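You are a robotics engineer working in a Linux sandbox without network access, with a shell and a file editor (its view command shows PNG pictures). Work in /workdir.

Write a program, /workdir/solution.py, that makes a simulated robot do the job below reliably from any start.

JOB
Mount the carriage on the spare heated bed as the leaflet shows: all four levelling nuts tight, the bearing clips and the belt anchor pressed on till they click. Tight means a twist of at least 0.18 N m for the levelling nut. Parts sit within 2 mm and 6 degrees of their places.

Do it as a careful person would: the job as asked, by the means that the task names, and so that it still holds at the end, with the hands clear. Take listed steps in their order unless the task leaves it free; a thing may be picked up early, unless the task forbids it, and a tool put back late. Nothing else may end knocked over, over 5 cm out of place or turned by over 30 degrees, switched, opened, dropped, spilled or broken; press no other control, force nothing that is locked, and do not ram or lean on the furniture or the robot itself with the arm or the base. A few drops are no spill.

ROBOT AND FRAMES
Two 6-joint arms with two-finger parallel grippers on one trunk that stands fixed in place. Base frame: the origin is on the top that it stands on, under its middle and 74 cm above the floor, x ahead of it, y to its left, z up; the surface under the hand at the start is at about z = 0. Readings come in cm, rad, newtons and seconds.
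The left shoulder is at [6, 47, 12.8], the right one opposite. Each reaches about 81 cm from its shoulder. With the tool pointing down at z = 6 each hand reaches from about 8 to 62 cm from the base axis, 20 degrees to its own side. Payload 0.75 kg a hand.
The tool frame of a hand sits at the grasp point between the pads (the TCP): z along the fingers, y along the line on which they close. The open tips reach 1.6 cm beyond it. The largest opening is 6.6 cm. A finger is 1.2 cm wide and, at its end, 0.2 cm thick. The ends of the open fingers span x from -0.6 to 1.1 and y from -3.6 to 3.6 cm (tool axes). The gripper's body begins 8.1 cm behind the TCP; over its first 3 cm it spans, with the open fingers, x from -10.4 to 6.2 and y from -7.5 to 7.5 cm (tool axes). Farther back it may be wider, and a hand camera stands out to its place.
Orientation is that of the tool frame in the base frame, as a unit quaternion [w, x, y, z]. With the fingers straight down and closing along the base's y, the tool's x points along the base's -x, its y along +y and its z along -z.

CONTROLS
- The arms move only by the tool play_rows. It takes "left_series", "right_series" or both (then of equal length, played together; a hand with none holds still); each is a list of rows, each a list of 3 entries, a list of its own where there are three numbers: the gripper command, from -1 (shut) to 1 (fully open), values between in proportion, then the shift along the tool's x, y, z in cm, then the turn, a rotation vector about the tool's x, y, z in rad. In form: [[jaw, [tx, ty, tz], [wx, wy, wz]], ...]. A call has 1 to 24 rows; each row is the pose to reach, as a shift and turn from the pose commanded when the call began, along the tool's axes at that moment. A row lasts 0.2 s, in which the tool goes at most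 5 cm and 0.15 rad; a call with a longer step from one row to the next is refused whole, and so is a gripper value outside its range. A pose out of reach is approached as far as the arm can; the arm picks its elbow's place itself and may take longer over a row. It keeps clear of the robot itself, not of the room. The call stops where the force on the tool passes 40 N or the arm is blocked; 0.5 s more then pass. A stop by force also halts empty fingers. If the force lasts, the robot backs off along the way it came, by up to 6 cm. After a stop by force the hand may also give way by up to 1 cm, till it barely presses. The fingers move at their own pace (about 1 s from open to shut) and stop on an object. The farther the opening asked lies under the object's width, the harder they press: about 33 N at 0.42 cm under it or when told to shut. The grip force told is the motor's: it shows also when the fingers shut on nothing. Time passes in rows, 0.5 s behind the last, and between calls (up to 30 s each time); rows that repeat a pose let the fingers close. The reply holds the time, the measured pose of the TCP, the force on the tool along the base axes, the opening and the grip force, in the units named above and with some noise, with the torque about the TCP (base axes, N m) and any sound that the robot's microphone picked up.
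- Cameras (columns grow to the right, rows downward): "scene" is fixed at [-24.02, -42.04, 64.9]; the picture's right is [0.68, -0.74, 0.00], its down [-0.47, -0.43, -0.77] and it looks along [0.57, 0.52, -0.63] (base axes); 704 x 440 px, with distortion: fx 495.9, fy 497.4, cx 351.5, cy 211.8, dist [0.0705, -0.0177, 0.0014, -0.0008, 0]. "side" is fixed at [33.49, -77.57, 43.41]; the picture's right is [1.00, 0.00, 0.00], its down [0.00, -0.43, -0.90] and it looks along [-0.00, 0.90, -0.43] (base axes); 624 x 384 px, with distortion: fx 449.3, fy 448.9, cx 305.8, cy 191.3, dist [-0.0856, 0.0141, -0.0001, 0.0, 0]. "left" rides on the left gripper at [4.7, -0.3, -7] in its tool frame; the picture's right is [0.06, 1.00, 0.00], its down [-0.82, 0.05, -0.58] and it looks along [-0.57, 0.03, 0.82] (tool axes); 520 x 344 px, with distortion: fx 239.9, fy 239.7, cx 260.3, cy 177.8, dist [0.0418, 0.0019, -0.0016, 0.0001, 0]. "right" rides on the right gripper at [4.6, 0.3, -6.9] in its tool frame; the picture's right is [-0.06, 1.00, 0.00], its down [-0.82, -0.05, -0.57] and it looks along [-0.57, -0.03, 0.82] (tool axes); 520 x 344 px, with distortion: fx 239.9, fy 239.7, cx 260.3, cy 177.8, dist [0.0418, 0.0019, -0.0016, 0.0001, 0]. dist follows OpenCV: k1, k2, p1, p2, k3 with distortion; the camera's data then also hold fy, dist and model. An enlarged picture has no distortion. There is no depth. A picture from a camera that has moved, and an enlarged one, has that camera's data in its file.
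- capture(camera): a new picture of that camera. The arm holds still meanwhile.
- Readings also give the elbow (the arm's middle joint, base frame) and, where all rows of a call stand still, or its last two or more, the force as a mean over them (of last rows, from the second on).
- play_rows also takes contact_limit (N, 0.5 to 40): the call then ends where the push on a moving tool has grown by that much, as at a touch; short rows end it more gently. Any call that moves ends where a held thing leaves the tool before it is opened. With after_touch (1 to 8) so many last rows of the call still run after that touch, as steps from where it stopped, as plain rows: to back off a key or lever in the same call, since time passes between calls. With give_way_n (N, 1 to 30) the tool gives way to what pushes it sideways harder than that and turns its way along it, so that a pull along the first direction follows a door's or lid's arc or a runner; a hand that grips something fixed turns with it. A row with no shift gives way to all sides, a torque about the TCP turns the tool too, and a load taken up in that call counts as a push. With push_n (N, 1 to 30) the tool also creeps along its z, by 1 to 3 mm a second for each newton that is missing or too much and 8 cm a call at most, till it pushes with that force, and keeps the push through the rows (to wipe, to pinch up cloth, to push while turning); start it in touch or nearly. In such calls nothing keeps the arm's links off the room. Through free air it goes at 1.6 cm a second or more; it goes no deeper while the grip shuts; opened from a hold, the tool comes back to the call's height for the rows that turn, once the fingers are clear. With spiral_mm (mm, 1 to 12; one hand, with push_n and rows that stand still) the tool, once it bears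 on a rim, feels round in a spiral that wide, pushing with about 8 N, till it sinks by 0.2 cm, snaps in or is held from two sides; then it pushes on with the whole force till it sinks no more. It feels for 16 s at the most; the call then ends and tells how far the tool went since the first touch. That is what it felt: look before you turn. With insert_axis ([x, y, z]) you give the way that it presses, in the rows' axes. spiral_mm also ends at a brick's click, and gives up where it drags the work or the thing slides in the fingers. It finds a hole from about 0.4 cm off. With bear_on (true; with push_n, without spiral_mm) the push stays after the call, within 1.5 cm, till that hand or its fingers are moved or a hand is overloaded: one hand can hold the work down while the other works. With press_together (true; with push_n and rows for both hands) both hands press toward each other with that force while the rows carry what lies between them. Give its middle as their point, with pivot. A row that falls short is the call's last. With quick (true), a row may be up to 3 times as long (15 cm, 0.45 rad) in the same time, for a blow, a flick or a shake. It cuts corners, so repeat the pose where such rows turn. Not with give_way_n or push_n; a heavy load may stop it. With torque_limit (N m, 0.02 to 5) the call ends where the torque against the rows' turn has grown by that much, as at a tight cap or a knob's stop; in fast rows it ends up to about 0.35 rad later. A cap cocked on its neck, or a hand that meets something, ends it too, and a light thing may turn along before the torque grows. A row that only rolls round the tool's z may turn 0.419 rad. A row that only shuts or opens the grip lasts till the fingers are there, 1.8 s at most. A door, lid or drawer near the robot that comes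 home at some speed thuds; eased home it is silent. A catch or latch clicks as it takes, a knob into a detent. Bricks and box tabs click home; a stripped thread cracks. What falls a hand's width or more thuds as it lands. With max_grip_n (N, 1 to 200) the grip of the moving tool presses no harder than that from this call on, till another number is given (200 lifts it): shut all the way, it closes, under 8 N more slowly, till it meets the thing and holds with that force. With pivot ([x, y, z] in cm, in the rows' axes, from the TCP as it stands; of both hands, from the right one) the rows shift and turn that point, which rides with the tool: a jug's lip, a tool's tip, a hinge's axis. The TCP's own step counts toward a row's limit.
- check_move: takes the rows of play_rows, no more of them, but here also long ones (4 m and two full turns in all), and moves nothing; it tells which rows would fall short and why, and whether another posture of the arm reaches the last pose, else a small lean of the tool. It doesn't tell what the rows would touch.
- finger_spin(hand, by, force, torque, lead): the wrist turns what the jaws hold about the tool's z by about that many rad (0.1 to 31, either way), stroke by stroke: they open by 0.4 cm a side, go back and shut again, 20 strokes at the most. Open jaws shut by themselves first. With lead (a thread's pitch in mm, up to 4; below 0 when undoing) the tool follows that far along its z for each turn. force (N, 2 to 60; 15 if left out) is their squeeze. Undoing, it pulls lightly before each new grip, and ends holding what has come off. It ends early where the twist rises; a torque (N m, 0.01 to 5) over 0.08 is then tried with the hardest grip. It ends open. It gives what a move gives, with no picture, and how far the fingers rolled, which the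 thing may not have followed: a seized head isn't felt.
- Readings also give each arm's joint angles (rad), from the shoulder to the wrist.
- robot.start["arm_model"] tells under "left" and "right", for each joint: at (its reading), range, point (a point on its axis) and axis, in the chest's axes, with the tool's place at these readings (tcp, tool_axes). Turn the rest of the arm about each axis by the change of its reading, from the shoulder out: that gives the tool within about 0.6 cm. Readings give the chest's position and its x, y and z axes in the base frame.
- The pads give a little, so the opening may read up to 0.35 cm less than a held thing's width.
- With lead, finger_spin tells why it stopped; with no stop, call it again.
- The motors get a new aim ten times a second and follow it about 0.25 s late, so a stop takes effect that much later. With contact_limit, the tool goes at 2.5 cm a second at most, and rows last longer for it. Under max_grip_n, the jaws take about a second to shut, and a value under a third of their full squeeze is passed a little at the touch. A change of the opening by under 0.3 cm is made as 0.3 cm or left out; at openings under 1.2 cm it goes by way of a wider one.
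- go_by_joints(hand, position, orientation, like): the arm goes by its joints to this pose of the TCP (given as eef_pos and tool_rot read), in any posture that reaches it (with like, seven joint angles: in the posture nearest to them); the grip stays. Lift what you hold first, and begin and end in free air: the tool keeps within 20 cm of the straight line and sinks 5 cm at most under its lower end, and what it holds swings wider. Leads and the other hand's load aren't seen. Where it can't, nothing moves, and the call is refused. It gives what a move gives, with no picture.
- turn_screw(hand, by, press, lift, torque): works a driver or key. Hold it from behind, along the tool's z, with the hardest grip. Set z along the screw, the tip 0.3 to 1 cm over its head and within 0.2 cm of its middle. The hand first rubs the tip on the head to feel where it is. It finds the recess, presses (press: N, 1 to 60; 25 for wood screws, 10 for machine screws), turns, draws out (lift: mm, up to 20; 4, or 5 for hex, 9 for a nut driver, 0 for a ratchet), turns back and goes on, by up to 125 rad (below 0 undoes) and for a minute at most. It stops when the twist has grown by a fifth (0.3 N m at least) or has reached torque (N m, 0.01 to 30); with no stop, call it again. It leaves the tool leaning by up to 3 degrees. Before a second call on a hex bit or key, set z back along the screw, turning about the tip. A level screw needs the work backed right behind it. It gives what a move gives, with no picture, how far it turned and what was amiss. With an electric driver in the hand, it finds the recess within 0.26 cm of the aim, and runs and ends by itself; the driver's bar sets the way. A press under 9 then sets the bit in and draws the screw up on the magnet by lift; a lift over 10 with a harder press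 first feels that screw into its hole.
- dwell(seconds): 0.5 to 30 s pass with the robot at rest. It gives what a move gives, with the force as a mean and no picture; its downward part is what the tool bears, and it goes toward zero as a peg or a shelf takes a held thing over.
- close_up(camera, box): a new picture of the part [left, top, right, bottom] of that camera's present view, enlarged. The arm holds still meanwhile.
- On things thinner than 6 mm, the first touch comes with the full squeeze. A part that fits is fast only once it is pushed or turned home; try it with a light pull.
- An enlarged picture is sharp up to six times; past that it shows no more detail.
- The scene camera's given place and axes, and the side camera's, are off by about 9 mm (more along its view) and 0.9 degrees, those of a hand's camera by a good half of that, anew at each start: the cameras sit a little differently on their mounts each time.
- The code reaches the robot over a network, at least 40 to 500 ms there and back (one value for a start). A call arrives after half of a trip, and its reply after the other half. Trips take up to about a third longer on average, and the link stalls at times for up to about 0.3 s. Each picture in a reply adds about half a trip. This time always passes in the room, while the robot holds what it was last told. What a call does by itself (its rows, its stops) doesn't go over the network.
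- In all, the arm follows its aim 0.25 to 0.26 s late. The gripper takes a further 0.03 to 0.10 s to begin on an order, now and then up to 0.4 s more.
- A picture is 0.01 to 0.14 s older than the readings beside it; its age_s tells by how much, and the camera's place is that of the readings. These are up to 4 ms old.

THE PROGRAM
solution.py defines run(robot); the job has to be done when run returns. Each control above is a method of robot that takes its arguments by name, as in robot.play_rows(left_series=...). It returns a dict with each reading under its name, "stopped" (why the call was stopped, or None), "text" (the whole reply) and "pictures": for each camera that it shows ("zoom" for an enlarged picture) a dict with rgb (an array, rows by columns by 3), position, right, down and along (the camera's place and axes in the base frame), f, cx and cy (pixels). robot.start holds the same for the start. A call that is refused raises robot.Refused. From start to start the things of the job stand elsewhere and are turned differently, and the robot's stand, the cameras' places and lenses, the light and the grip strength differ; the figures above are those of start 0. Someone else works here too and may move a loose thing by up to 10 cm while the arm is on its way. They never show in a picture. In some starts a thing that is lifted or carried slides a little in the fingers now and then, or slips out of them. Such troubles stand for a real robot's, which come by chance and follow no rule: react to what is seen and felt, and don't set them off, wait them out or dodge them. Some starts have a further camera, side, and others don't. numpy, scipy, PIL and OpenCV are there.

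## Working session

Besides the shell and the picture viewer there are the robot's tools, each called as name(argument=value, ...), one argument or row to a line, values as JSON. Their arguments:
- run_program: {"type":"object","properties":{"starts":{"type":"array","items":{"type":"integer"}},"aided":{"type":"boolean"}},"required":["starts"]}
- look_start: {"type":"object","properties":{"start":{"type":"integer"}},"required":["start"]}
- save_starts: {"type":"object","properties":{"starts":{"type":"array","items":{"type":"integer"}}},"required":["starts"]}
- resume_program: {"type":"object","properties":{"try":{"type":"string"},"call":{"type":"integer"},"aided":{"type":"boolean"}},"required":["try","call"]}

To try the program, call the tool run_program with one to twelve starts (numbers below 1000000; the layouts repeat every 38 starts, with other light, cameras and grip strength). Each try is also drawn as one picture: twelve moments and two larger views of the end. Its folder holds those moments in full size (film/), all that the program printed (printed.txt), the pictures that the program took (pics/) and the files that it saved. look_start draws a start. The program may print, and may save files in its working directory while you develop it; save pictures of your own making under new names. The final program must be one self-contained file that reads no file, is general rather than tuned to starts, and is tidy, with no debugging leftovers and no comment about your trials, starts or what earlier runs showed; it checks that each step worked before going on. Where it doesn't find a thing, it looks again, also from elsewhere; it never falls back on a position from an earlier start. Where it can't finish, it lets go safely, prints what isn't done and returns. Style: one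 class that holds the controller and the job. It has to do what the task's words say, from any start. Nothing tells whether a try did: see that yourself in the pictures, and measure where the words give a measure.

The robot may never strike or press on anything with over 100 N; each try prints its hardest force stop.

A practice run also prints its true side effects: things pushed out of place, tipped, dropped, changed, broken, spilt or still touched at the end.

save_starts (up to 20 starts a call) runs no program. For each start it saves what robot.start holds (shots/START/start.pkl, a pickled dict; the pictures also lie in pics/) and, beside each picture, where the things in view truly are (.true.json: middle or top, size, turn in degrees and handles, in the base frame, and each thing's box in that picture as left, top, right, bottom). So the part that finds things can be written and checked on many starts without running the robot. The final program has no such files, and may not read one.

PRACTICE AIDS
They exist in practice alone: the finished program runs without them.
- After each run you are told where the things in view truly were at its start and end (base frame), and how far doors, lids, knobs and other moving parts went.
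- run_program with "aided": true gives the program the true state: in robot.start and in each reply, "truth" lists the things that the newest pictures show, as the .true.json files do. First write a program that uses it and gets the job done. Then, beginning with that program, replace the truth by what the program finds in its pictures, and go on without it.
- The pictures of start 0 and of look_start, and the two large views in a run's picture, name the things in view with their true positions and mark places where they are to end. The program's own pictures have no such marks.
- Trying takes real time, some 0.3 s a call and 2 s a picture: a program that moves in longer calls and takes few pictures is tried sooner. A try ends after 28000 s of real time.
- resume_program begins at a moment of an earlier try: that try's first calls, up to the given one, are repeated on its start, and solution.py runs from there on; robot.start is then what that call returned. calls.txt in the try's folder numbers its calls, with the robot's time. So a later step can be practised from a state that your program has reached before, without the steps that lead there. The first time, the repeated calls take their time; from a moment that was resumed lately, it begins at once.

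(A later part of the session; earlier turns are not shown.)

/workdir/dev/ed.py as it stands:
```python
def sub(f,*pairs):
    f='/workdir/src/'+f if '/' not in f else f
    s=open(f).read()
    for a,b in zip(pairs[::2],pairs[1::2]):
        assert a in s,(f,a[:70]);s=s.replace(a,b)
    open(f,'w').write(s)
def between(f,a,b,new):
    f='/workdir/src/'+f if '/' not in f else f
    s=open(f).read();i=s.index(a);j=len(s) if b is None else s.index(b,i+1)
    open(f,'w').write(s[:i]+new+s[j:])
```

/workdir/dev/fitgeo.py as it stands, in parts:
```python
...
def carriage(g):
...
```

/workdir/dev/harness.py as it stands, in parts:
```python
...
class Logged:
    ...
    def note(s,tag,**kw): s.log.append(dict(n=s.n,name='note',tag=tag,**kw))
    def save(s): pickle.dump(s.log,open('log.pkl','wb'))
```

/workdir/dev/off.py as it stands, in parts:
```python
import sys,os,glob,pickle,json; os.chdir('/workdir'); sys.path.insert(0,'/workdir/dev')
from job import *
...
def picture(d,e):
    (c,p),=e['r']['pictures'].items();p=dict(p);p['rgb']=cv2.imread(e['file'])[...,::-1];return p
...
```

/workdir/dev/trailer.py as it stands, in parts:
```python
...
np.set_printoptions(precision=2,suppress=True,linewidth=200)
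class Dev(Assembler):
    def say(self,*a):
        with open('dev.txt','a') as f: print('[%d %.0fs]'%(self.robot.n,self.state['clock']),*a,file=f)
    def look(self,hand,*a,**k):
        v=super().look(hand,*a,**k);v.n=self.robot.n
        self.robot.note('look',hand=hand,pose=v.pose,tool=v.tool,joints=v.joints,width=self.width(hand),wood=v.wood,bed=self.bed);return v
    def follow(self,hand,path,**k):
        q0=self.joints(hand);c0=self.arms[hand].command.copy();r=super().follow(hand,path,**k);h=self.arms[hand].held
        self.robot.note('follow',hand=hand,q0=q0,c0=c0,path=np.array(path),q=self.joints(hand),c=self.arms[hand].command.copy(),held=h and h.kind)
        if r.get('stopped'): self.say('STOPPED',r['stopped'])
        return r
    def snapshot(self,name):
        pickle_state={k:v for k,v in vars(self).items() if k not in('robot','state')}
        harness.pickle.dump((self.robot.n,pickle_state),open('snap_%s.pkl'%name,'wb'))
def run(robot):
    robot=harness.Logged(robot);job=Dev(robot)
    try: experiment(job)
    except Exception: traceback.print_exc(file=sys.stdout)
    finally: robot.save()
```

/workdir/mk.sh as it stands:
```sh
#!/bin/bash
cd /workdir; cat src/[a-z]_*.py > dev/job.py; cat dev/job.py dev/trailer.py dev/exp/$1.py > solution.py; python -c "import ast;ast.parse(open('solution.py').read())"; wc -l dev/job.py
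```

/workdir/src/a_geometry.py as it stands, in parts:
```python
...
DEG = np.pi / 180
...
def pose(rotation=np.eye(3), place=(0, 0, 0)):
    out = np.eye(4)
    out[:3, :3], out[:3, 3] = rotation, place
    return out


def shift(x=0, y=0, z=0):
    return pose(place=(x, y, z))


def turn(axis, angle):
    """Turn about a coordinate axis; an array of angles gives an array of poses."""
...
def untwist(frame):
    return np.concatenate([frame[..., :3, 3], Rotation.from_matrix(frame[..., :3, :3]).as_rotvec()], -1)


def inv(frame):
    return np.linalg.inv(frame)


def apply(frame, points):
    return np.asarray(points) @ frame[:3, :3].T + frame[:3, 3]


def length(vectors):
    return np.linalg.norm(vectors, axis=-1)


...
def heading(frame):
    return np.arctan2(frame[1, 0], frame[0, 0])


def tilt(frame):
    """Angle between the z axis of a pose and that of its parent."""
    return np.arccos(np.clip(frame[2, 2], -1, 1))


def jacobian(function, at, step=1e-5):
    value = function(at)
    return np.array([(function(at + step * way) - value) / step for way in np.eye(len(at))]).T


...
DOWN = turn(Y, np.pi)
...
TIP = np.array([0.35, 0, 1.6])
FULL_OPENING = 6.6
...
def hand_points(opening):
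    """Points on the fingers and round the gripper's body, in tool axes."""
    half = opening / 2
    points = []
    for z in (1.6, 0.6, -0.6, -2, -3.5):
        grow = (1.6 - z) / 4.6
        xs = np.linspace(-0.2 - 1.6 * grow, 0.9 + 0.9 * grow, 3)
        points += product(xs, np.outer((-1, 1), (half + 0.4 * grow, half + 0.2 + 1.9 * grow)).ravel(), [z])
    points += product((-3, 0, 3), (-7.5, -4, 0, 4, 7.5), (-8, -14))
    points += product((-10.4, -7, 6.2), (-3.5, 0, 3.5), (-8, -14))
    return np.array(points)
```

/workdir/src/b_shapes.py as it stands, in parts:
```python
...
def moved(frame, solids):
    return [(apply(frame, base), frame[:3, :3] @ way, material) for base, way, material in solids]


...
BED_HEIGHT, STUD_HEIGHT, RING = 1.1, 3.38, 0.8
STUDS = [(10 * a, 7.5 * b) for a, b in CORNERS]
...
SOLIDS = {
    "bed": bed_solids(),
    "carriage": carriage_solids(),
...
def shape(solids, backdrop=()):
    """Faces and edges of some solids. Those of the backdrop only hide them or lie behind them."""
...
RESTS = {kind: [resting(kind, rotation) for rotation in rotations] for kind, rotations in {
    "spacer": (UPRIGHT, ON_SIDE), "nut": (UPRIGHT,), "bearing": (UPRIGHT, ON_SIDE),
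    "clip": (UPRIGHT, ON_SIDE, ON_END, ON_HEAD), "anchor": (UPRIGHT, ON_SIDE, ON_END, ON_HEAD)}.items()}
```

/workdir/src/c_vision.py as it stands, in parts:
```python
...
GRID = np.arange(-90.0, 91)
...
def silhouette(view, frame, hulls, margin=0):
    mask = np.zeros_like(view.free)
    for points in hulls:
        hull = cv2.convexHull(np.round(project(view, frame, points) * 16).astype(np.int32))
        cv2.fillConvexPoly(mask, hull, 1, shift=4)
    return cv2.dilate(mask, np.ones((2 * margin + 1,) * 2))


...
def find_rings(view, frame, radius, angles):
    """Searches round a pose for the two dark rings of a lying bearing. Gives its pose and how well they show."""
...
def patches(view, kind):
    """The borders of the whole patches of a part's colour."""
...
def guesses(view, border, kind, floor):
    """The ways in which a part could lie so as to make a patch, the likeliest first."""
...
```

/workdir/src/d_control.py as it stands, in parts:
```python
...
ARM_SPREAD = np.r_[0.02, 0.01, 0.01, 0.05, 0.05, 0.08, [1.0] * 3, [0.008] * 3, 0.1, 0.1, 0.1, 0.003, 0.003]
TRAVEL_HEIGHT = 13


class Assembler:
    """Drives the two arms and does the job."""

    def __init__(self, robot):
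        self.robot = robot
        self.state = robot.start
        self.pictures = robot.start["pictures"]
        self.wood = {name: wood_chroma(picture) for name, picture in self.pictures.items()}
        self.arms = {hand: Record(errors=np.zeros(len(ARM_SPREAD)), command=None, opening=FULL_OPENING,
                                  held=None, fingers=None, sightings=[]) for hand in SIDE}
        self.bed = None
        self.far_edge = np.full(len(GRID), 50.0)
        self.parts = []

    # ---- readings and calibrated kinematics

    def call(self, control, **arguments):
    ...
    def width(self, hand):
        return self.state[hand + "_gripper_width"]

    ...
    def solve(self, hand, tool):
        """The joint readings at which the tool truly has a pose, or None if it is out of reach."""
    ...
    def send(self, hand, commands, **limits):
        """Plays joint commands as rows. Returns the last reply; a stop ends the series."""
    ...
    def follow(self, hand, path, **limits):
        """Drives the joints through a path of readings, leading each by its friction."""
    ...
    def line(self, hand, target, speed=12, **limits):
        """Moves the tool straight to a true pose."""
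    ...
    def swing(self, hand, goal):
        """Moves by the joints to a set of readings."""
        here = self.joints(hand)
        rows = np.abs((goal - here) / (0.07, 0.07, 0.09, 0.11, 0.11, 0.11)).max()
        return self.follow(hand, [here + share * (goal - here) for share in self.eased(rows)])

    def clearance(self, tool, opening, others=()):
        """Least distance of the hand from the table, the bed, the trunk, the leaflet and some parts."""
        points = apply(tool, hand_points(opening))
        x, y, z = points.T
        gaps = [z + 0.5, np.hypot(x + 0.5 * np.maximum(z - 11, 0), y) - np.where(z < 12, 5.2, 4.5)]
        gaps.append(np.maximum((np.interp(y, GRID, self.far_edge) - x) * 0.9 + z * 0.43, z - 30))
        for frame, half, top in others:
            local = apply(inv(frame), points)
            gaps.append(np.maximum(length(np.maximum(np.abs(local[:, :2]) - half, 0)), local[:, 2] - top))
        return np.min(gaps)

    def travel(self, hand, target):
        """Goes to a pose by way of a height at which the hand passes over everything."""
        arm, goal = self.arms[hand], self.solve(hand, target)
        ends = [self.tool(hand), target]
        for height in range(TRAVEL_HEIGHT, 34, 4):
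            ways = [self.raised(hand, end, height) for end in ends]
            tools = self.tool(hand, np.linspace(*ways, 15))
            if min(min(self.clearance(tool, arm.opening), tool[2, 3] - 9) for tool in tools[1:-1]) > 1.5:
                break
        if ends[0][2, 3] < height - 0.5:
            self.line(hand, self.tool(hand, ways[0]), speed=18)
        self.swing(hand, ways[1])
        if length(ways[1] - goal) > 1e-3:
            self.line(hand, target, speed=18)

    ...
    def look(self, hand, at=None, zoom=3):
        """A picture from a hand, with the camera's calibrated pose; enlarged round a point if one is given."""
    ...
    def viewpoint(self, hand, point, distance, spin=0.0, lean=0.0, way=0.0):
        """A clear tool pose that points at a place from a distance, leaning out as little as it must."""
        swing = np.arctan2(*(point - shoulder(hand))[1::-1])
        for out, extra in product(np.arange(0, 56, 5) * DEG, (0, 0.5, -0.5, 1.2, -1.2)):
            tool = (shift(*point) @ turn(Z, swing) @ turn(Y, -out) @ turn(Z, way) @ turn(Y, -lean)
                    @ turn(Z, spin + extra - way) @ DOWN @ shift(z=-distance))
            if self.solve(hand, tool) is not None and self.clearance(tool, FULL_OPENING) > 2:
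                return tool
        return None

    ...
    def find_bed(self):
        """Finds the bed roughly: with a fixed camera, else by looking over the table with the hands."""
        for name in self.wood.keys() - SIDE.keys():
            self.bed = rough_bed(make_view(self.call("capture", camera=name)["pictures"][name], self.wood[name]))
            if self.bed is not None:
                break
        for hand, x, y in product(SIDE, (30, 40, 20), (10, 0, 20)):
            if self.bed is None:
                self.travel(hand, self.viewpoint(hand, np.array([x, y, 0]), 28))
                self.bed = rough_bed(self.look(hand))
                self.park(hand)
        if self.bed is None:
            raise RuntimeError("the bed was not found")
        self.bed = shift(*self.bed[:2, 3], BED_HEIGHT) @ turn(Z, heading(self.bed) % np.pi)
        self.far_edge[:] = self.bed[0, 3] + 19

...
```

View /workdir/v/a.png

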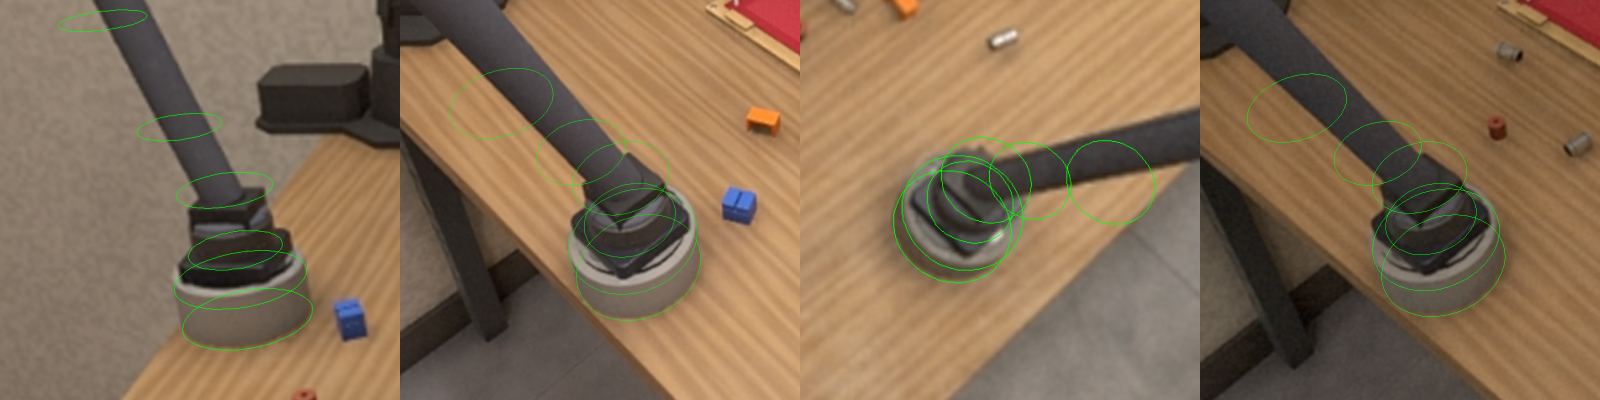

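```bash
cd /workdir; python - <<'E'
import sys;sys.path.insert(0,'dev')
from ed import *
between('d_control.py','    def clearance(','    def travel(','''    def clearance(self, tool, opening, blocks=()):
        """Least room between the hand and the table, the trunk, the leaflets and some blocks."""
        points = hand_points(opening)
        margin = np.clip(-0.12 * points[:, 2], 0, 1)
        points = apply(tool, points)
        x, y, z = points.T
        trunk = np.hypot(x + 0.35 * np.maximum(z - 11, 0), y) - np.interp(z, (4, 7, 11, 13, 40), (5.1, 4.3, 3.5, 2.3, 7))
        gaps = [z + 0.3, trunk, np.maximum((np.interp(y, GRID, self.far_edge) - x) * 0.9 + z * 0.43, z - 30)]
        for frame, half, top in blocks:
            local = apply(inv(frame), points)
            gaps.append(np.maximum(length(np.maximum(np.abs(local[:, :2]) - half, 0)), local[:, 2] - top))
        return (np.min(gaps, 0) - margin).min()

''')
sub('d_control.py','self.bed[0, 3] + 19','self.bed[0, 3] + 18','tools[1:-1]) > 1.5','tools[1:-1]) > 0.5','self.clearance(tool, FULL_OPENING) > 2','self.clearance(tool, FULL_OPENING) > 1',
'''        self.parts = []
''','''        self.parts = []
        self.mounted = []
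        self.carriage = None
''')
sub('a_geometry.py','''    points += product((-3, 0, 3), (-7.5, -4, 0, 4, 7.5), (-8, -14))
    points += product((-10.4, -7, 6.2), (-3.5, 0, 3.5), (-8, -14))
''','''    points += product((-3, 0, 3), (-7.5, -5, -2.5, 0, 2.5, 5, 7.5), (-8, -11, -14))
    points += product((-10.4, -7, 6.2), (-3, 0, 3), (-8, -11, -14))
''')
E
cat > src/f_handle.py <<'E'

    # ---- choosing grips

    def blocks(self, besides=None):
        """What stands on the table, as frames with their half sides and heights."""
        out = [(self.bed, (12.4, 9.9), 0.3)] + [(self.bed @ shift(x, y), (0.8, 0.8), STUD_HEIGHT) for x, y in STUDS]
        out += [(part.pose, part.rest.size[:2] / 2, part.rest.size[2]) for part in self.parts if part is not besides]
        out += [(self.bed @ part.pose, part.rest.size[:2] / 2, part.rest.size[2]) for part in self.mounted]
        if self.carriage is not None and besides is not self.carriage:
            out.append((self.carriage.pose, (11.1, 8.6), 0.9))
        return out

    @staticmethod
    def grips(part, fitting):
        """Ways to hold a part, the best first, each with the tool's pose in the part's frame."""
        kind, size = KINDS[part.kind], part.rest.size
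        spins = np.arange(0, 360, 15) if part.rest.round else kind.spins if fitting else (0, 90, 180, 270)
        for lean, spin in product(kind.leans if fitting else LEANS, spins):
            across = spin % 180 == 90
            grip = (shift(z=kind.height + 0.5 * abs(np.sin(lean * DEG))) @ turn(Z, spin * DEG) @ turn(Y, lean * DEG)
                    @ DOWN @ shift(-kind.pad, 0, -TIP[2]))
            yield Record(tool=grip, width=size[0 if across else 1], cost=abs(lean) / 10 + (spin not in kind.spins) * (not part.rest.round))

    def reaches(self, hand, tool, opening, blocks=()):
        """Whether a hand can come down to a pose with room to spare."""
        above = shift(z=4) @ tool
        return (self.solve(hand, tool) is not None and self.solve(hand, above) is not None
                and self.clearance(tool, opening, blocks) > 0.2 and self.clearance(above, opening) > 0.2)

    def effort(self, hand, tool):
        """Prefers a wrist near the middle of its range and an arm that isn't stretched."""
        joints = self.solve(hand, tool)
        return 0.2 * abs(joints[5]) + 0.5 * abs(joints[3]) + 4 * max(0, 0.7 - joints[2])

    def best_grip(self, hand, part, fitting):
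        near = [block for block in self.blocks(part) if length(block[0][:2, 3] - part.pose[:2, 3]) < 12 + max(block[1])]
        best = None
        for grip in self.grips(part, fitting):
            tool, opening = part.pose @ grip.tool, grip.width + JAW_GAP
            if (best is None or grip.cost < best.cost) and self.reaches(hand, tool, opening, near):
                grip.cost += self.effort(hand, tool) + 2 * max(0, 0.7 - self.clearance(tool, opening, near))
                best = grip if best is None or grip.cost < best.cost else best
        return best

    def best_turn(self, hand, kind, offset, place, lift, blocks=()):
        """Of the equal ways to set a held part at a place, the one that is easiest for the hand, or None."""
        ways = [place @ turn(Z, angle) for angle in KINDS[kind].turns]
        ways = [way for way in ways if self.reaches(hand, way @ shift(z=max(0, lift - 3)) @ inv(offset), 4, blocks)]
        return min(ways, key=lambda way: self.effort(hand, way @ inv(offset)), default=None)

    # ---- picking up

    def set_jaws(self, hand, opening, **limits):
        arm = self.arms[hand]
        arm.opening = opening
        return self.send(hand, [arm.command] * 2, **limits)

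    def settle(self, hand, target, tolerance=0.12):
        """Brings the tool to a pose, making up for what friction has left over."""
        for _ in range(4):
            miss = untwist(inv(self.tool(hand)) @ target)
            if length(miss[:3]) < tolerance and length(miss[3:]) < 0.015:
                break
            self.line(hand, target, speed=6)

    def refit(self, view, part):
        """Fits a loose part closely in a picture. Tells whether it is there."""
        starts = [part.pose]
        if part.kind == "bearing":
            start, strength = find_rings(view, part.pose, 1.2, np.arange(0, 180, 5) * DEG)
            starts = [start] * int(strength > 0.15)
        else:
            for border in patches(view, part.kind):
                starts += [guess.pose for guess in guesses(view, border, part.kind, part.pose[2, 3])
                           if guess.rest is part.rest and length(guess.pose[:2, 3] - part.pose[:2, 3]) < 2]
        fits = [track_shape(view, part.rest.body, start, (0.5, 0.5, 0.07, 0.004, 0.004, 0.3), (10, 6, 3, 2)) for start in starts]
        best = max(fits, key=lambda fit: fit.count, default=None)
        if best is None or best.score < KINDS[part.kind].score or best.count < 20:
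            return False
        part.pose = shift(*best.pose[:3, 3]) @ turn(Z, heading(best.pose))
        if part.rest.round:
            part.pose = shift(*best.pose[:3, 3])
        elif (inv(part.pose) @ starts[0])[0, 0] < 0 and part.kind != "bearing":
            part.pose = part.pose @ turn(Z, np.pi)
        return True

    def pick(self, hand, part, fitting):
        """Takes a loose part. Tells whether the hand holds it."""
        arm, grip = self.arms[hand], self.best_grip(hand, part, fitting)
        arm.opening = min(FULL_OPENING, grip.width + JAW_GAP)
        self.travel(hand, shift(z=4) @ part.pose @ grip.tool)
        if not self.refit(self.look(hand, part.pose[:3, 3], 2.5), part):
            return False
        grip = self.best_grip(hand, part, fitting)
        if grip is None:
            return False
        above = shift(z=part.rest.size[2] - KINDS[part.kind].height + 0.5)
        if length(untwist(inv(self.tool(hand)) @ part.pose @ grip.tool)[3:]) > 0.5:
            self.swing(hand, self.solve(hand, shift(z=4) @ part.pose @ grip.tool))
        tool = part.pose @ grip.tool
        self.line(hand, above @ tool)
        self.settle(hand, above @ tool, 0.2)
        before = part.pose
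        if not self.refit(self.look(hand, part.pose[:3, 3], 2.5), part):
            return False
        tool = shift(*part.pose[:3, 3] - before[:3, 3]) @ tool
        self.settle(hand, above @ tool, 0.2)
        self.line(hand, tool, speed=5)
        self.settle(hand, tool)
        offset = inv(self.tool(hand)) @ part.pose
        self.set_jaws(hand, 0)
        self.parts.remove(part)
        arm.held = Record(kind=part.kind, rest=part.rest, width=self.width(hand), offset=shift(y=-offset[1, 3]) @ offset)
        self.line(hand, shift(z=3) @ self.tool(hand), speed=6)
        return True

    # ---- guiding a part home

    def see_held(self, hand, view):
        """Measures how the held part sits in the fingers, and hides it in the picture."""
        held = self.arms[hand].held
        prior = view.tool @ held.offset
        fit = track_shape(view, held.rest.body, prior, (0.15, 0.15, 0.1, 0.02, 0.02, 0.05), (14, 8, 4, 2))
        if fit.score > KINDS[held.kind].score:
            held.offset = inv(view.tool) @ fit.pose
        view.free = view.free & ~silhouette(view, view.tool @ held.offset, held.rest.hulls, 4)
        return fit

    def work_shape(self):
        """The bed with all that is on it so far, in the bed's frame."""
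        backdrop = [solid for part in self.mounted for solid in moved(part.pose, part.rest.solids) if solid[2] == part.kind]
        return shape(SOLIDS["bed"], backdrop)

    def gauge(self, hand, work, zoom=2):
        """Sees the held part and the work in one picture. Gives the work's pose as this hand sees it."""
        held = self.arms[hand].held
        view = self.look(hand, (self.tool(hand) @ held.offset)[:3, 3], zoom)
        self.see_held(hand, view)
        fit = track_shape(view, self.work_shape(), work, (0.1, 0.1, 0.05, 0.003, 0.003, 0.004), (8, 4, 2))
        return fit.pose if fit.score > 0.5 else work

    def nudge(self, hand, point, way, spin):
        """Shifts a point of the tool sideways and turns it about the upright, by the wrist joints alone."""
        here, start = self.joints(hand), self.tool(hand)

        def effect(wrist):
            tool = self.tool(hand, np.r_[here[:3], wrist])
            return np.r_[apply(tool, point)[:2], heading(tool @ inv(start))]

        goal = here + np.r_[0, 0, 0, np.linalg.solve(jacobian(effect, here[3:]), np.r_[way[:2], spin])]
        self.follow(hand, [(here + goal) / 2, goal])

    def align(self, hand, work, seat, height, tolerance):
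        """Brings the held part to a height over its seat, and in line with it."""
        held = self.arms[hand].held
        for _ in range(8):
            work = self.gauge(hand, work)
            now, goal = self.tool(hand) @ held.offset, work @ seat @ shift(z=height)
            if held.rest.round:
                goal = goal @ turn(Z, heading(inv(goal) @ now))
            miss, spin = goal[:3, 3] - now[:3, 3], heading(inv(now) @ goal)
            self.say('align', height, miss, spin / DEG, tilt(inv(now) @ goal) / DEG, untwist(inv(self.bed) @ work)[:3], untwist(inv(DOWN) @ held.offset) * [1, 1, 1, 57, 57, 57])
            if length(miss[:2]) > 0.3 or abs(miss[2]) > 0.2 or tilt(inv(now) @ goal) > 2 * DEG:
                self.line(hand, goal @ inv(held.offset), speed=6)
            elif length(miss[:2]) > tolerance or abs(spin) > tolerance / 3:
                self.nudge(hand, held.offset[:3, 3], miss, spin)
            else:
                break
        return work
E
python - <<'E'
import sys;sys.path.insert(0,'/workdir/dev')
from ed import *
sub('d_control.py','TRAVEL_HEIGHT = 13\n','''TRAVEL_HEIGHT = 13
JAW_GAP = 1.3
LEANS = (0, 10, -10, 20, -20, 30, -30, 38, -38)
ANY_TURN, HALF_TURN = np.arange(0, 360, 15) * DEG, (0, np.pi)
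# For each part: the grip that fits it (its spins and leans, the fingertips' height on the part, and where along
# the pads it sits), the turns that leave it the same, and the share of its outline that a good fit explains.
KINDS = {
    "spacer": Record(spins=(), leans=LEANS[:5], height=0.6, pad=0.3, turns=ANY_TURN, score=0.6),
    "nut": Record(spins=(), leans=(0,), height=0.25, pad=0, turns=ANY_TURN, score=0.35),
    "bearing": Record(spins=(0, 180), leans=LEANS[:3], height=0.45, pad=0.3, turns=HALF_TURN, score=0.55),
    "clip": Record(spins=(90, 270), leans=(0,), height=0.8, pad=0.3, turns=HALF_TURN, score=0.6),
    "anchor": Record(spins=(0, 90, 180, 270), leans=(0,), height=0.9, pad=0.3, turns=HALF_TURN, score=0.6),
}
''')
s=open('/workdir/dev/trailer.py').read()
s=s.replace("def run(robot):\n    robot=harness.Logged(robot);job=Dev(robot)\n","""    def restore(self,path):
        n,st=harness.pickle.load(open(path,'rb'));vars(self).update(st)
        for p in self.parts+self.mounted+[a.held for a in self.arms.values()]+[self.carriage]:
            if p is not None and p.kind in RESTS: p.rest=min(RESTS[p.kind],key=lambda r:np.abs(r.frame[:3,:3]-p.rest.frame[:3,:3]).sum())
        self.robot.n=n
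_ts=track_shape
def track_shape(view,body,*a,**k):
    f=_ts(view,body,*a,**k)
    JOB.robot.note('fit',view=getattr(view,'n',None),pose=f.pose,score=f.score,count=f.count,edges=getattr(f,'edges',None));return f
def run(robot):
    global JOB
    robot=harness.Logged(robot)
    if RESUME: JOB=job=Dev.__new__(Dev);job.robot=robot;job.state=robot.start;job.restore(RESUME)
    else: JOB=job=Dev(robot)
""").replace("class Dev(","RESUME=None\nclass Dev(").replace("    finally: robot.save()","    finally:\n        robot.save();print('press',job.state.get('hardest press of base, trunk or arm so far'),'stops',job.state.get('stops so far'))")
open('/workdir/dev/trailer.py','w').write(s)
E
cat > dev/plan.py <<'E'
from off import *
beds=pickle.load(open('dev/beds.pkl','rb'))
print(type(beds),beds[0] if not isinstance(beds,dict) else list(beds.items())[:2])
E
cd /workdir; ./mk.sh e2; python dev/plan.py
```

```text
1144 dev/job.py
<class 'dict'> [(0, (34.9, 8.399999999999999, -0.0)), (1, (29.699999999999996, 13.299999999999997, 0.0))]
```

```bash
cd /workdir; ls; ls dev dev/exp runs; cat mk.sh; wc -l src/*; cat src/a_geometry.py src/b_shapes.py
```

```text
dev
mk.sh
pics
runs
shots
solution.py
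src
start0
v
dev:
__pycache__
base.py
beds.pkl
cal1.pkl
cal1.py
cal2.py
cal3.py
calp.pkl
col.py
dims.py
ed.py
exp
fb2.py
fing.py
fing2.py
fing3.py
fitbed.py
fitgeo.py
fr1.py
gc.pkl
geo.py
harness.py
job.py
kin.py
kin0.py
kp.py
off.py
plan.py
plot.py
sheet.py
t1.py
t2.py
t3.py
t4.py
trailer.py
vis0.py

dev/exp:
e1.py
e2.py

runs:
003_start0
004_start0
005_start0
006_start0
006_start3
006_start4
007_start0
007_start3
008_start0
008_start14
#!/bin/bash
cd /workdir; cat src/[a-z]_*.py > dev/job.py; cat dev/job.py dev/trailer.py dev/exp/$1.py > solution.py; python -c "import ast;ast.parse(open('solution.py').read())"; wc -l dev/job.py
  162 src/a_geometry.py
  145 src/b_shapes.py
  328 src/c_vision.py
  299 src/d_control.py
   41 src/e_find.py
  169 src/f_handle.py
 1144 total
"""Mounts the carriage set on the spare heated bed, in the order of the leaflet.

Lengths are in cm, angles in rad, and poses are 4 x 4 matrices. Both arms first calibrate
themselves on the bed. Every part is then found, gripped and guided home by fitting its
outline in the pictures of the hand cameras.
"""
from itertools import product
from types import SimpleNamespace as Record

import cv2
import numpy as np
from scipy.optimize import least_squares
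from scipy.spatial.transform import Rotation

# ---------------------------------------------------------------------------------- poses

X, Y, Z = 0, 1, 2
DEG = np.pi / 180
CORNERS = list(product((-1, 1), repeat=2))


def pose(rotation=np.eye(3), place=(0, 0, 0)):
    out = np.eye(4)
    out[:3, :3], out[:3, 3] = rotation, place
    return out


def shift(x=0, y=0, z=0):
    return pose(place=(x, y, z))


def turn(axis, angle):
    """Turn about a coordinate axis; an array of angles gives an array of poses."""
    out = np.zeros(np.shape(angle) + (4, 4))
    i, j = (axis + 1) % 3, (axis + 2) % 3
    out[..., 3, 3] = out[..., axis, axis] = 1
    out[..., i, i] = out[..., j, j] = np.cos(angle)
    out[..., j, i], out[..., i, j] = np.sin(angle), -np.sin(angle)
    return out


def twist(vector):
    """Pose from a shift and a rotation vector."""
    return pose(Rotation.from_rotvec(vector[3:]).as_matrix(), vector[:3])


def untwist(frame):
    return np.concatenate([frame[..., :3, 3], Rotation.from_matrix(frame[..., :3, :3]).as_rotvec()], -1)


def inv(frame):
    return np.linalg.inv(frame)


def apply(frame, points):
    return np.asarray(points) @ frame[:3, :3].T + frame[:3, 3]


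def length(vectors):
    return np.linalg.norm(vectors, axis=-1)


def unit(vectors):
    return vectors / np.maximum(length(vectors), 1e-9)[..., None]


def heading(frame):
    return np.arctan2(frame[1, 0], frame[0, 0])


def tilt(frame):
    """Angle between the z axis of a pose and that of its parent."""
    return np.arccos(np.clip(frame[2, 2], -1, 1))


def jacobian(function, at, step=1e-5):
    value = function(at)
    return np.array([(function(at + step * way) - value) / step for way in np.eye(len(at))]).T


# ----------------------------------------------------------------------------------- arms

SIDE = {"left": 1, "right": -1}
DOWN = turn(Y, np.pi)
LINKS = [(Z, (0, 0, 0)), (Y, (0, 0, 0)), (Y, (5.95, 0, 30)), (Z, (0, 0, 20)), (Y, (0, 0, 10)), (Z, (0, 0, 19.975))]
JOINT_RANGE = np.array([[-2.9, -1.7, 0.40, -1.6, 0.3, -2.95], [2.9, 1.15, 3.0, 1.6, 2.1, 2.95]])
LINK_MASSES = [(1, 0.8, (2, 0, 21)), (2, 0.8, (0, 0, 10)), (3, 0.4, (0, 0, 5)), (5, 0.8, (0, 0, -10.5))]
CAMERA_MOUNT = {
    hand: pose(Rotation.from_matrix([[0.06 * s, -0.817, -0.574], [0.998, 0.049 * s, 0.034 * s],
                                     [0, -0.575, 0.818]]).as_matrix(), (4.7, -0.27 * s, -6.9))
    for hand, s in SIDE.items()}
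TIP = np.array([0.35, 0, 1.6])
FULL_OPENING = 6.6


def shoulder(hand):
    return np.array([6, 47 * SIDE[hand], 12.8])


def link_frames(hand, joints):
    """Poses of the six links, the last being the tool's, at one or many sets of joint angles."""
    frame, frames = shift(*shoulder(hand)), []
    for k, (axis, offset) in enumerate(LINKS):
        frame = frame @ shift(*offset) @ turn(axis, joints[..., k] * (1 if axis == Y else -SIDE[hand]))
        frames.append(frame)
    return frames


def forward(hand, joints):
    return link_frames(hand, joints)[-1]


def inverse(hand, tool):
    """Joint angles that give a tool pose with the elbow up, or None beyond the arm's length."""
    side = SIDE[hand]
    wrist = apply(tool, (0, 0, -19.975)) - shoulder(hand)
    upper, lower, crank = np.hypot(5.95, 30), 30, np.arctan2(5.95, 30)
    cosine = (wrist @ wrist - upper ** 2 - lower ** 2) / (2 * upper * lower)
    if abs(cosine) >= 1:
        return None
    bend, swing = np.arccos(cosine), np.arctan2(wrist[1], wrist[0])
    lean = np.arctan2(length(wrist[:2]), wrist[2]) - np.arctan2(lower * np.sin(bend), upper + lower * cosine)
    rest = inv(turn(Z, swing) @ turn(Y, lean + bend)) @ tool
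    roll, pitch, spin = Rotation.from_matrix(rest[:3, :3]).as_euler("ZYZ")
    return np.array([-side * swing, lean - crank, bend + crank, -side * roll, pitch, -side * spin])


def clear_of_wall(hand, joints):
    """The wall is beside the left arm's foot, so that elbow must not swing out past it."""
    return hand == "right" or -30 * np.sin(joints[1]) * np.sin(joints[0]) < 6


def joint_torques(hand, joints, loads):
    """Torques (N m) on the joints from forces (N), each given with its link and its point there."""
    frames, torques = link_frames(hand, joints), np.zeros(6)
    for link, force, point in loads:
        for k in range(link + 1):
            axis = frames[k][:3, LINKS[k][0]] * (1 if LINKS[k][0] == Y else -SIDE[hand])
            torques[k] += axis @ np.cross(apply(frames[link], point) - frames[k][:3, 3], force) / 100
    return torques


def slack(hand, joints, payload):
    """How far each joint lies from its command while it is driven up, and while it is driven down."""
    weights = [(link, (0, 0, -9.81 * mass), point) for link, mass, point in LINK_MASSES + [(5, payload, TIP)]]
    load = joint_torques(hand, joints, weights)
    rising = np.array([-3.2, -2, -3, -2.5, -4.3, -4.3]) + np.array([0, 0.8, 0, 15, 0, 0]) * load
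    falling = np.array([3.2, 15, 14, 2.5, 4.3, 4.3]) + np.array([0, 3, 0, 15, 0, 0]) * load
    return rising / 1000, falling / 1000


def hand_points(opening):
    """Points on the fingers and round the gripper's body, in tool axes."""
    half = opening / 2
    points = []
    for z in (1.6, 0.6, -0.6, -2, -3.5):
        grow = (1.6 - z) / 4.6
        xs = np.linspace(-0.2 - 1.6 * grow, 0.9 + 0.9 * grow, 3)
        points += product(xs, np.outer((-1, 1), (half + 0.4 * grow, half + 0.2 + 1.9 * grow)).ravel(), [z])
    points += product((-3, 0, 3), (-7.5, -5, -2.5, 0, 2.5, 5, 7.5), (-8, -11, -14))
    points += product((-10.4, -7, 6.2), (-3, 0, 3), (-8, -11, -14))
    return np.array(points)


# --------------------------------------------------------------------------------- shapes

COLOURS = {"wood": (190, 135, 85), "nest": (225, 175, 105), "bed": (190, 40, 55), "black": (50, 48, 48),
           "steel": (170, 165, 160), "hole": (35, 20, 15), "spacer": (125, 48, 35), "nut": (235, 200, 50),
           "clip": (230, 105, 25), "anchor": (55, 85, 190), "bearing": (175, 170, 160)}
MATERIALS = list(COLOURS)
# Each material's stretch of (log red/green, log blue/green), counted from the colour of the table.
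CHROMA = {"wood": [(-0.03, 0.04), (0.03, -0.11)], "bed": [(0.3, 0.42), (1.3, 0.55)],
          "spacer": [(0.36, 0.1), (0.62, -0.14)], "nut": [(-0.2, -0.5), (-0.05, -1.6)],
          "clip": [(0.16, -0.15), (0.5, -1.0)], "anchor": [(-0.35, 0.8), (-0.9, 1.25)],
          "bearing": [(-0.16, 0.2), (-0.3, 0.42)]}
HUES = list(CHROMA)


def box(xs, ys, zs, material):
    """A solid is a convex prism: its base polygon, the way to its other end, and its material."""
    (x0, x1), (y0, y1) = sorted(xs), sorted(ys)
    base = [(x0, y0, zs[0]), (x1, y0, zs[0]), (x1, y1, zs[0]), (x0, y1, zs[0])]
    return np.array(base, float), np.array([0, 0, zs[1] - zs[0]], float), material


def cylinder(x, y, radius, zs, material, sides=24):
    angles = (np.arange(sides) + 0.5) * 2 * np.pi / sides
    radius *= 1 + (np.pi / sides) ** 2 / 3
    base = np.c_[x + radius * np.cos(angles), y + radius * np.sin(angles), np.full(sides, zs[0])]
    return base, np.array([0, 0, zs[1] - zs[0]], float), material


def moved(frame, solids):
    return [(apply(frame, base), frame[:3, :3] @ way, material) for base, way, material in solids]


def bed_solids():
    """The bed in its nest, from the middle of its top; x runs along the long side."""
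    solids = [box((-10.97, 10.97), (-8.47, 8.47), (-0.3, 0), "bed"),
              box((-12.47, 12.47), (-9.97, 9.97), (-1.05, -0.3), "nest")]
    for a, b in CORNERS:
        solids += [cylinder(10 * a, 7.5 * b, 0.2, (0, STUD_HEIGHT), "steel", 12),
                   cylinder(11.8 * a, 9.3 * b, 0.4, (-0.3, -0.25), "steel", 16),
                   box((6.03 * a, 9.47 * a), (8.57 * b, 9.77 * b), (-0.3, 0.25), "nest"),
                   box((11.07 * a, 12.27 * a), (4.03 * b, 6.97 * b), (-0.3, 0.25), "nest")]
    return solids


def carriage_solids():
    """The carriage, from the middle of its plate's top; x runs along the long side."""
    plate = (-0.4, 0)
    solids = [box((-4, 4), (-1.4, 1.4), plate, "black"), box((-0.8, 0.8), (-0.5, 0.5), (0, 0.9), "steel")]
    for a in (-1, 1):
        solids += [box((-11.1, 11.1), (6.4 * a, 8.6 * a), plate, "black"),
                   box((3.5 * a, 6.9 * a), (-7, 7), plate, "black")]
    for (x, y), a in product(CRADLES, (-1, 1)):
        solids += [box((x + 0.8 * a, x + 1.1 * a), (y - 1.2, y + 1.2), (0, 0.8), "steel"),
                   box((x - 1.07, x + 1.07), (y + 1.25 * a, y + 1.5 * a), (0, 0.33), "steel")]
        solids += [box((x + 1.15 * a, x + 1.46 * a), (y + 0.89 * b, y + 1.2 * b), (0, 0.52), "steel") for b in (-1, 1)]
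    return solids


def bearing_solids():
    solids = [cylinder(0, 0, 0.75, (-1.17, 1.17), "bearing"), cylinder(0, 0, 0.55, (-1.2, 1.2), "hole", 16)]
    solids += [cylinder(0, 0, 0.755, (z - 0.06, z + 0.06), "hole") for z in (-RING, RING)]
    return moved(shift(z=0.75) @ turn(X, np.pi / 2), solids)


BED_HEIGHT, STUD_HEIGHT, RING = 1.1, 3.38, 0.8
STUDS = [(10 * a, 7.5 * b) for a, b in CORNERS]
CRADLES = [(5.2 * a, 3.4 * b) for a, b in CORNERS]
# The small parts are drawn from the middle of their underside, as they sit in the assembly.
SOLIDS = {
    "bed": bed_solids(),
    "carriage": carriage_solids(),
    "spacer": [cylinder(0, 0, 0.8, (0.03, 1.77), "spacer"), cylinder(0, 0, 0.24, (0, 1.773), "hole", 16)],
    "nut": [cylinder(0, 0, 1.68, (0.01, 0.99), "nut"), cylinder(0, 0, 0.39, (0.005, 0.995), "wood", 16),
            cylinder(0, 0, 0.235, (0, 1), "hole", 16)],
    "bearing": bearing_solids(),
    "clip": [box((-1.44, 1.44), (-0.8, 0.8), (1.6, 1.88), "clip")]
    + [box((1.15 * a, 1.44 * a), (-0.8, 0.8), (0, 1.6), "clip") for a in (-1, 1)],
    "anchor": [box((-1.24, 1.24), (-0.94, 0.94), (0, 1.48), "anchor")]
    + [box((0.165 * a, 1.24 * a), (-0.94, 0.94), (1.48, 2.18), "anchor") for a in (-1, 1)],
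}


def shape(solids, backdrop=()):
    """Faces and edges of some solids. Those of the backdrop only hide them or lie behind them."""
    every = list(solids) + list(backdrop)
    faces = max(len(base) for base, _, _ in every) + 2
    normals, offsets = np.zeros((len(every), faces, 3)), np.ones((len(every), faces))
    starts, ends, owners, middles = [], [], [], []
    for k, (base, way, _) in enumerate(every):
        n, following, middle = len(base), np.roll(base, -1, 0), base.mean(0) + way / 2
        outward = unit(np.r_[np.cross(following - base, way), [-way, way]])
        anchors = np.r_[base, [base[0], base[0] + way]]
        outward *= np.sign(((anchors - middle) * outward).sum(1))[:, None]
        normals[k, :n + 2], offsets[k, :n + 2] = outward, (outward * anchors).sum(1)
        middles.append(middle)
        if k < len(solids):
            i = np.arange(n)
            starts += [base, base + way, base]
            ends += [following, following + way, base + way]
            owners += [np.c_[np.full(n, k), i, other] for other in (np.full(n, n), np.full(n, n + 1), (i - 1) % n)]
    return Record(normals=normals, offsets=offsets, starts=np.concatenate(starts), ends=np.concatenate(ends),
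                  owners=np.concatenate(owners), middles=np.array(middles),
                  materials=np.array([MATERIALS.index(solid[2]) for solid in every] + [0]))


def cast(body, eye, points):
    """The solid (-1 for none) that the ray to each point meets first, and the shade of that face."""
    rays = (points - eye).astype(np.float32)
    slope = (rays @ body.normals.reshape(-1, 3).T.astype(np.float32)).reshape(len(rays), *body.offsets.shape)
    slope[slope == 0] = 1e-9
    depth = (body.offsets - body.normals @ eye).astype(np.float32) / slope
    entries = np.where(slope < 0, depth, 0)
    near, far = entries.max(2), np.where(slope > 0, depth, 1e9).min(2)
    near = np.where((near > 0) & (near < far), near, np.inf)
    solid, ray = near.argmin(1), np.arange(len(rays))
    hit = np.isfinite(near[ray, solid])
    upward = body.normals[solid, entries[ray, solid].argmax(1), 2]
    return np.where(hit, solid, -1), np.where(hit, 0.55 + 0.45 * np.clip(upward, 0, 1), 1)


def subset(record, chosen):
    return Record(**{name: values[chosen] for name, values in vars(record).items()})


def corners_of(solids):
    return np.concatenate([np.r_[base, base + way] for base, way, _ in solids])


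def resting(kind, rotation):
    """A way for a part to lie: its pose over the point of the floor under its middle."""
    corners = apply(rotation, corners_of(SOLIDS[kind]))
    low, high = corners.min(0), corners.max(0)
    frame = shift(*-(low + high)[:2] / 2, -low[2]) @ rotation
    solids = moved(frame, SOLIDS[kind])
    return Record(frame=frame, size=high - low, round=abs(np.diff(high - low)[0]) < 0.02,
                  body=shape(solids), solids=solids,
                  hulls=[corners_of([solid]) for solid in solids if solid[2] != "hole"])


UPRIGHT, ON_SIDE, ON_END, ON_HEAD = np.eye(4), turn(X, np.pi / 2), turn(Y, np.pi / 2), turn(X, np.pi)
RESTS = {kind: [resting(kind, rotation) for rotation in rotations] for kind, rotations in {
    "spacer": (UPRIGHT, ON_SIDE), "nut": (UPRIGHT,), "bearing": (UPRIGHT, ON_SIDE),
    "clip": (UPRIGHT, ON_SIDE, ON_END, ON_HEAD), "anchor": (UPRIGHT, ON_SIDE, ON_END, ON_HEAD)}.items()}
```

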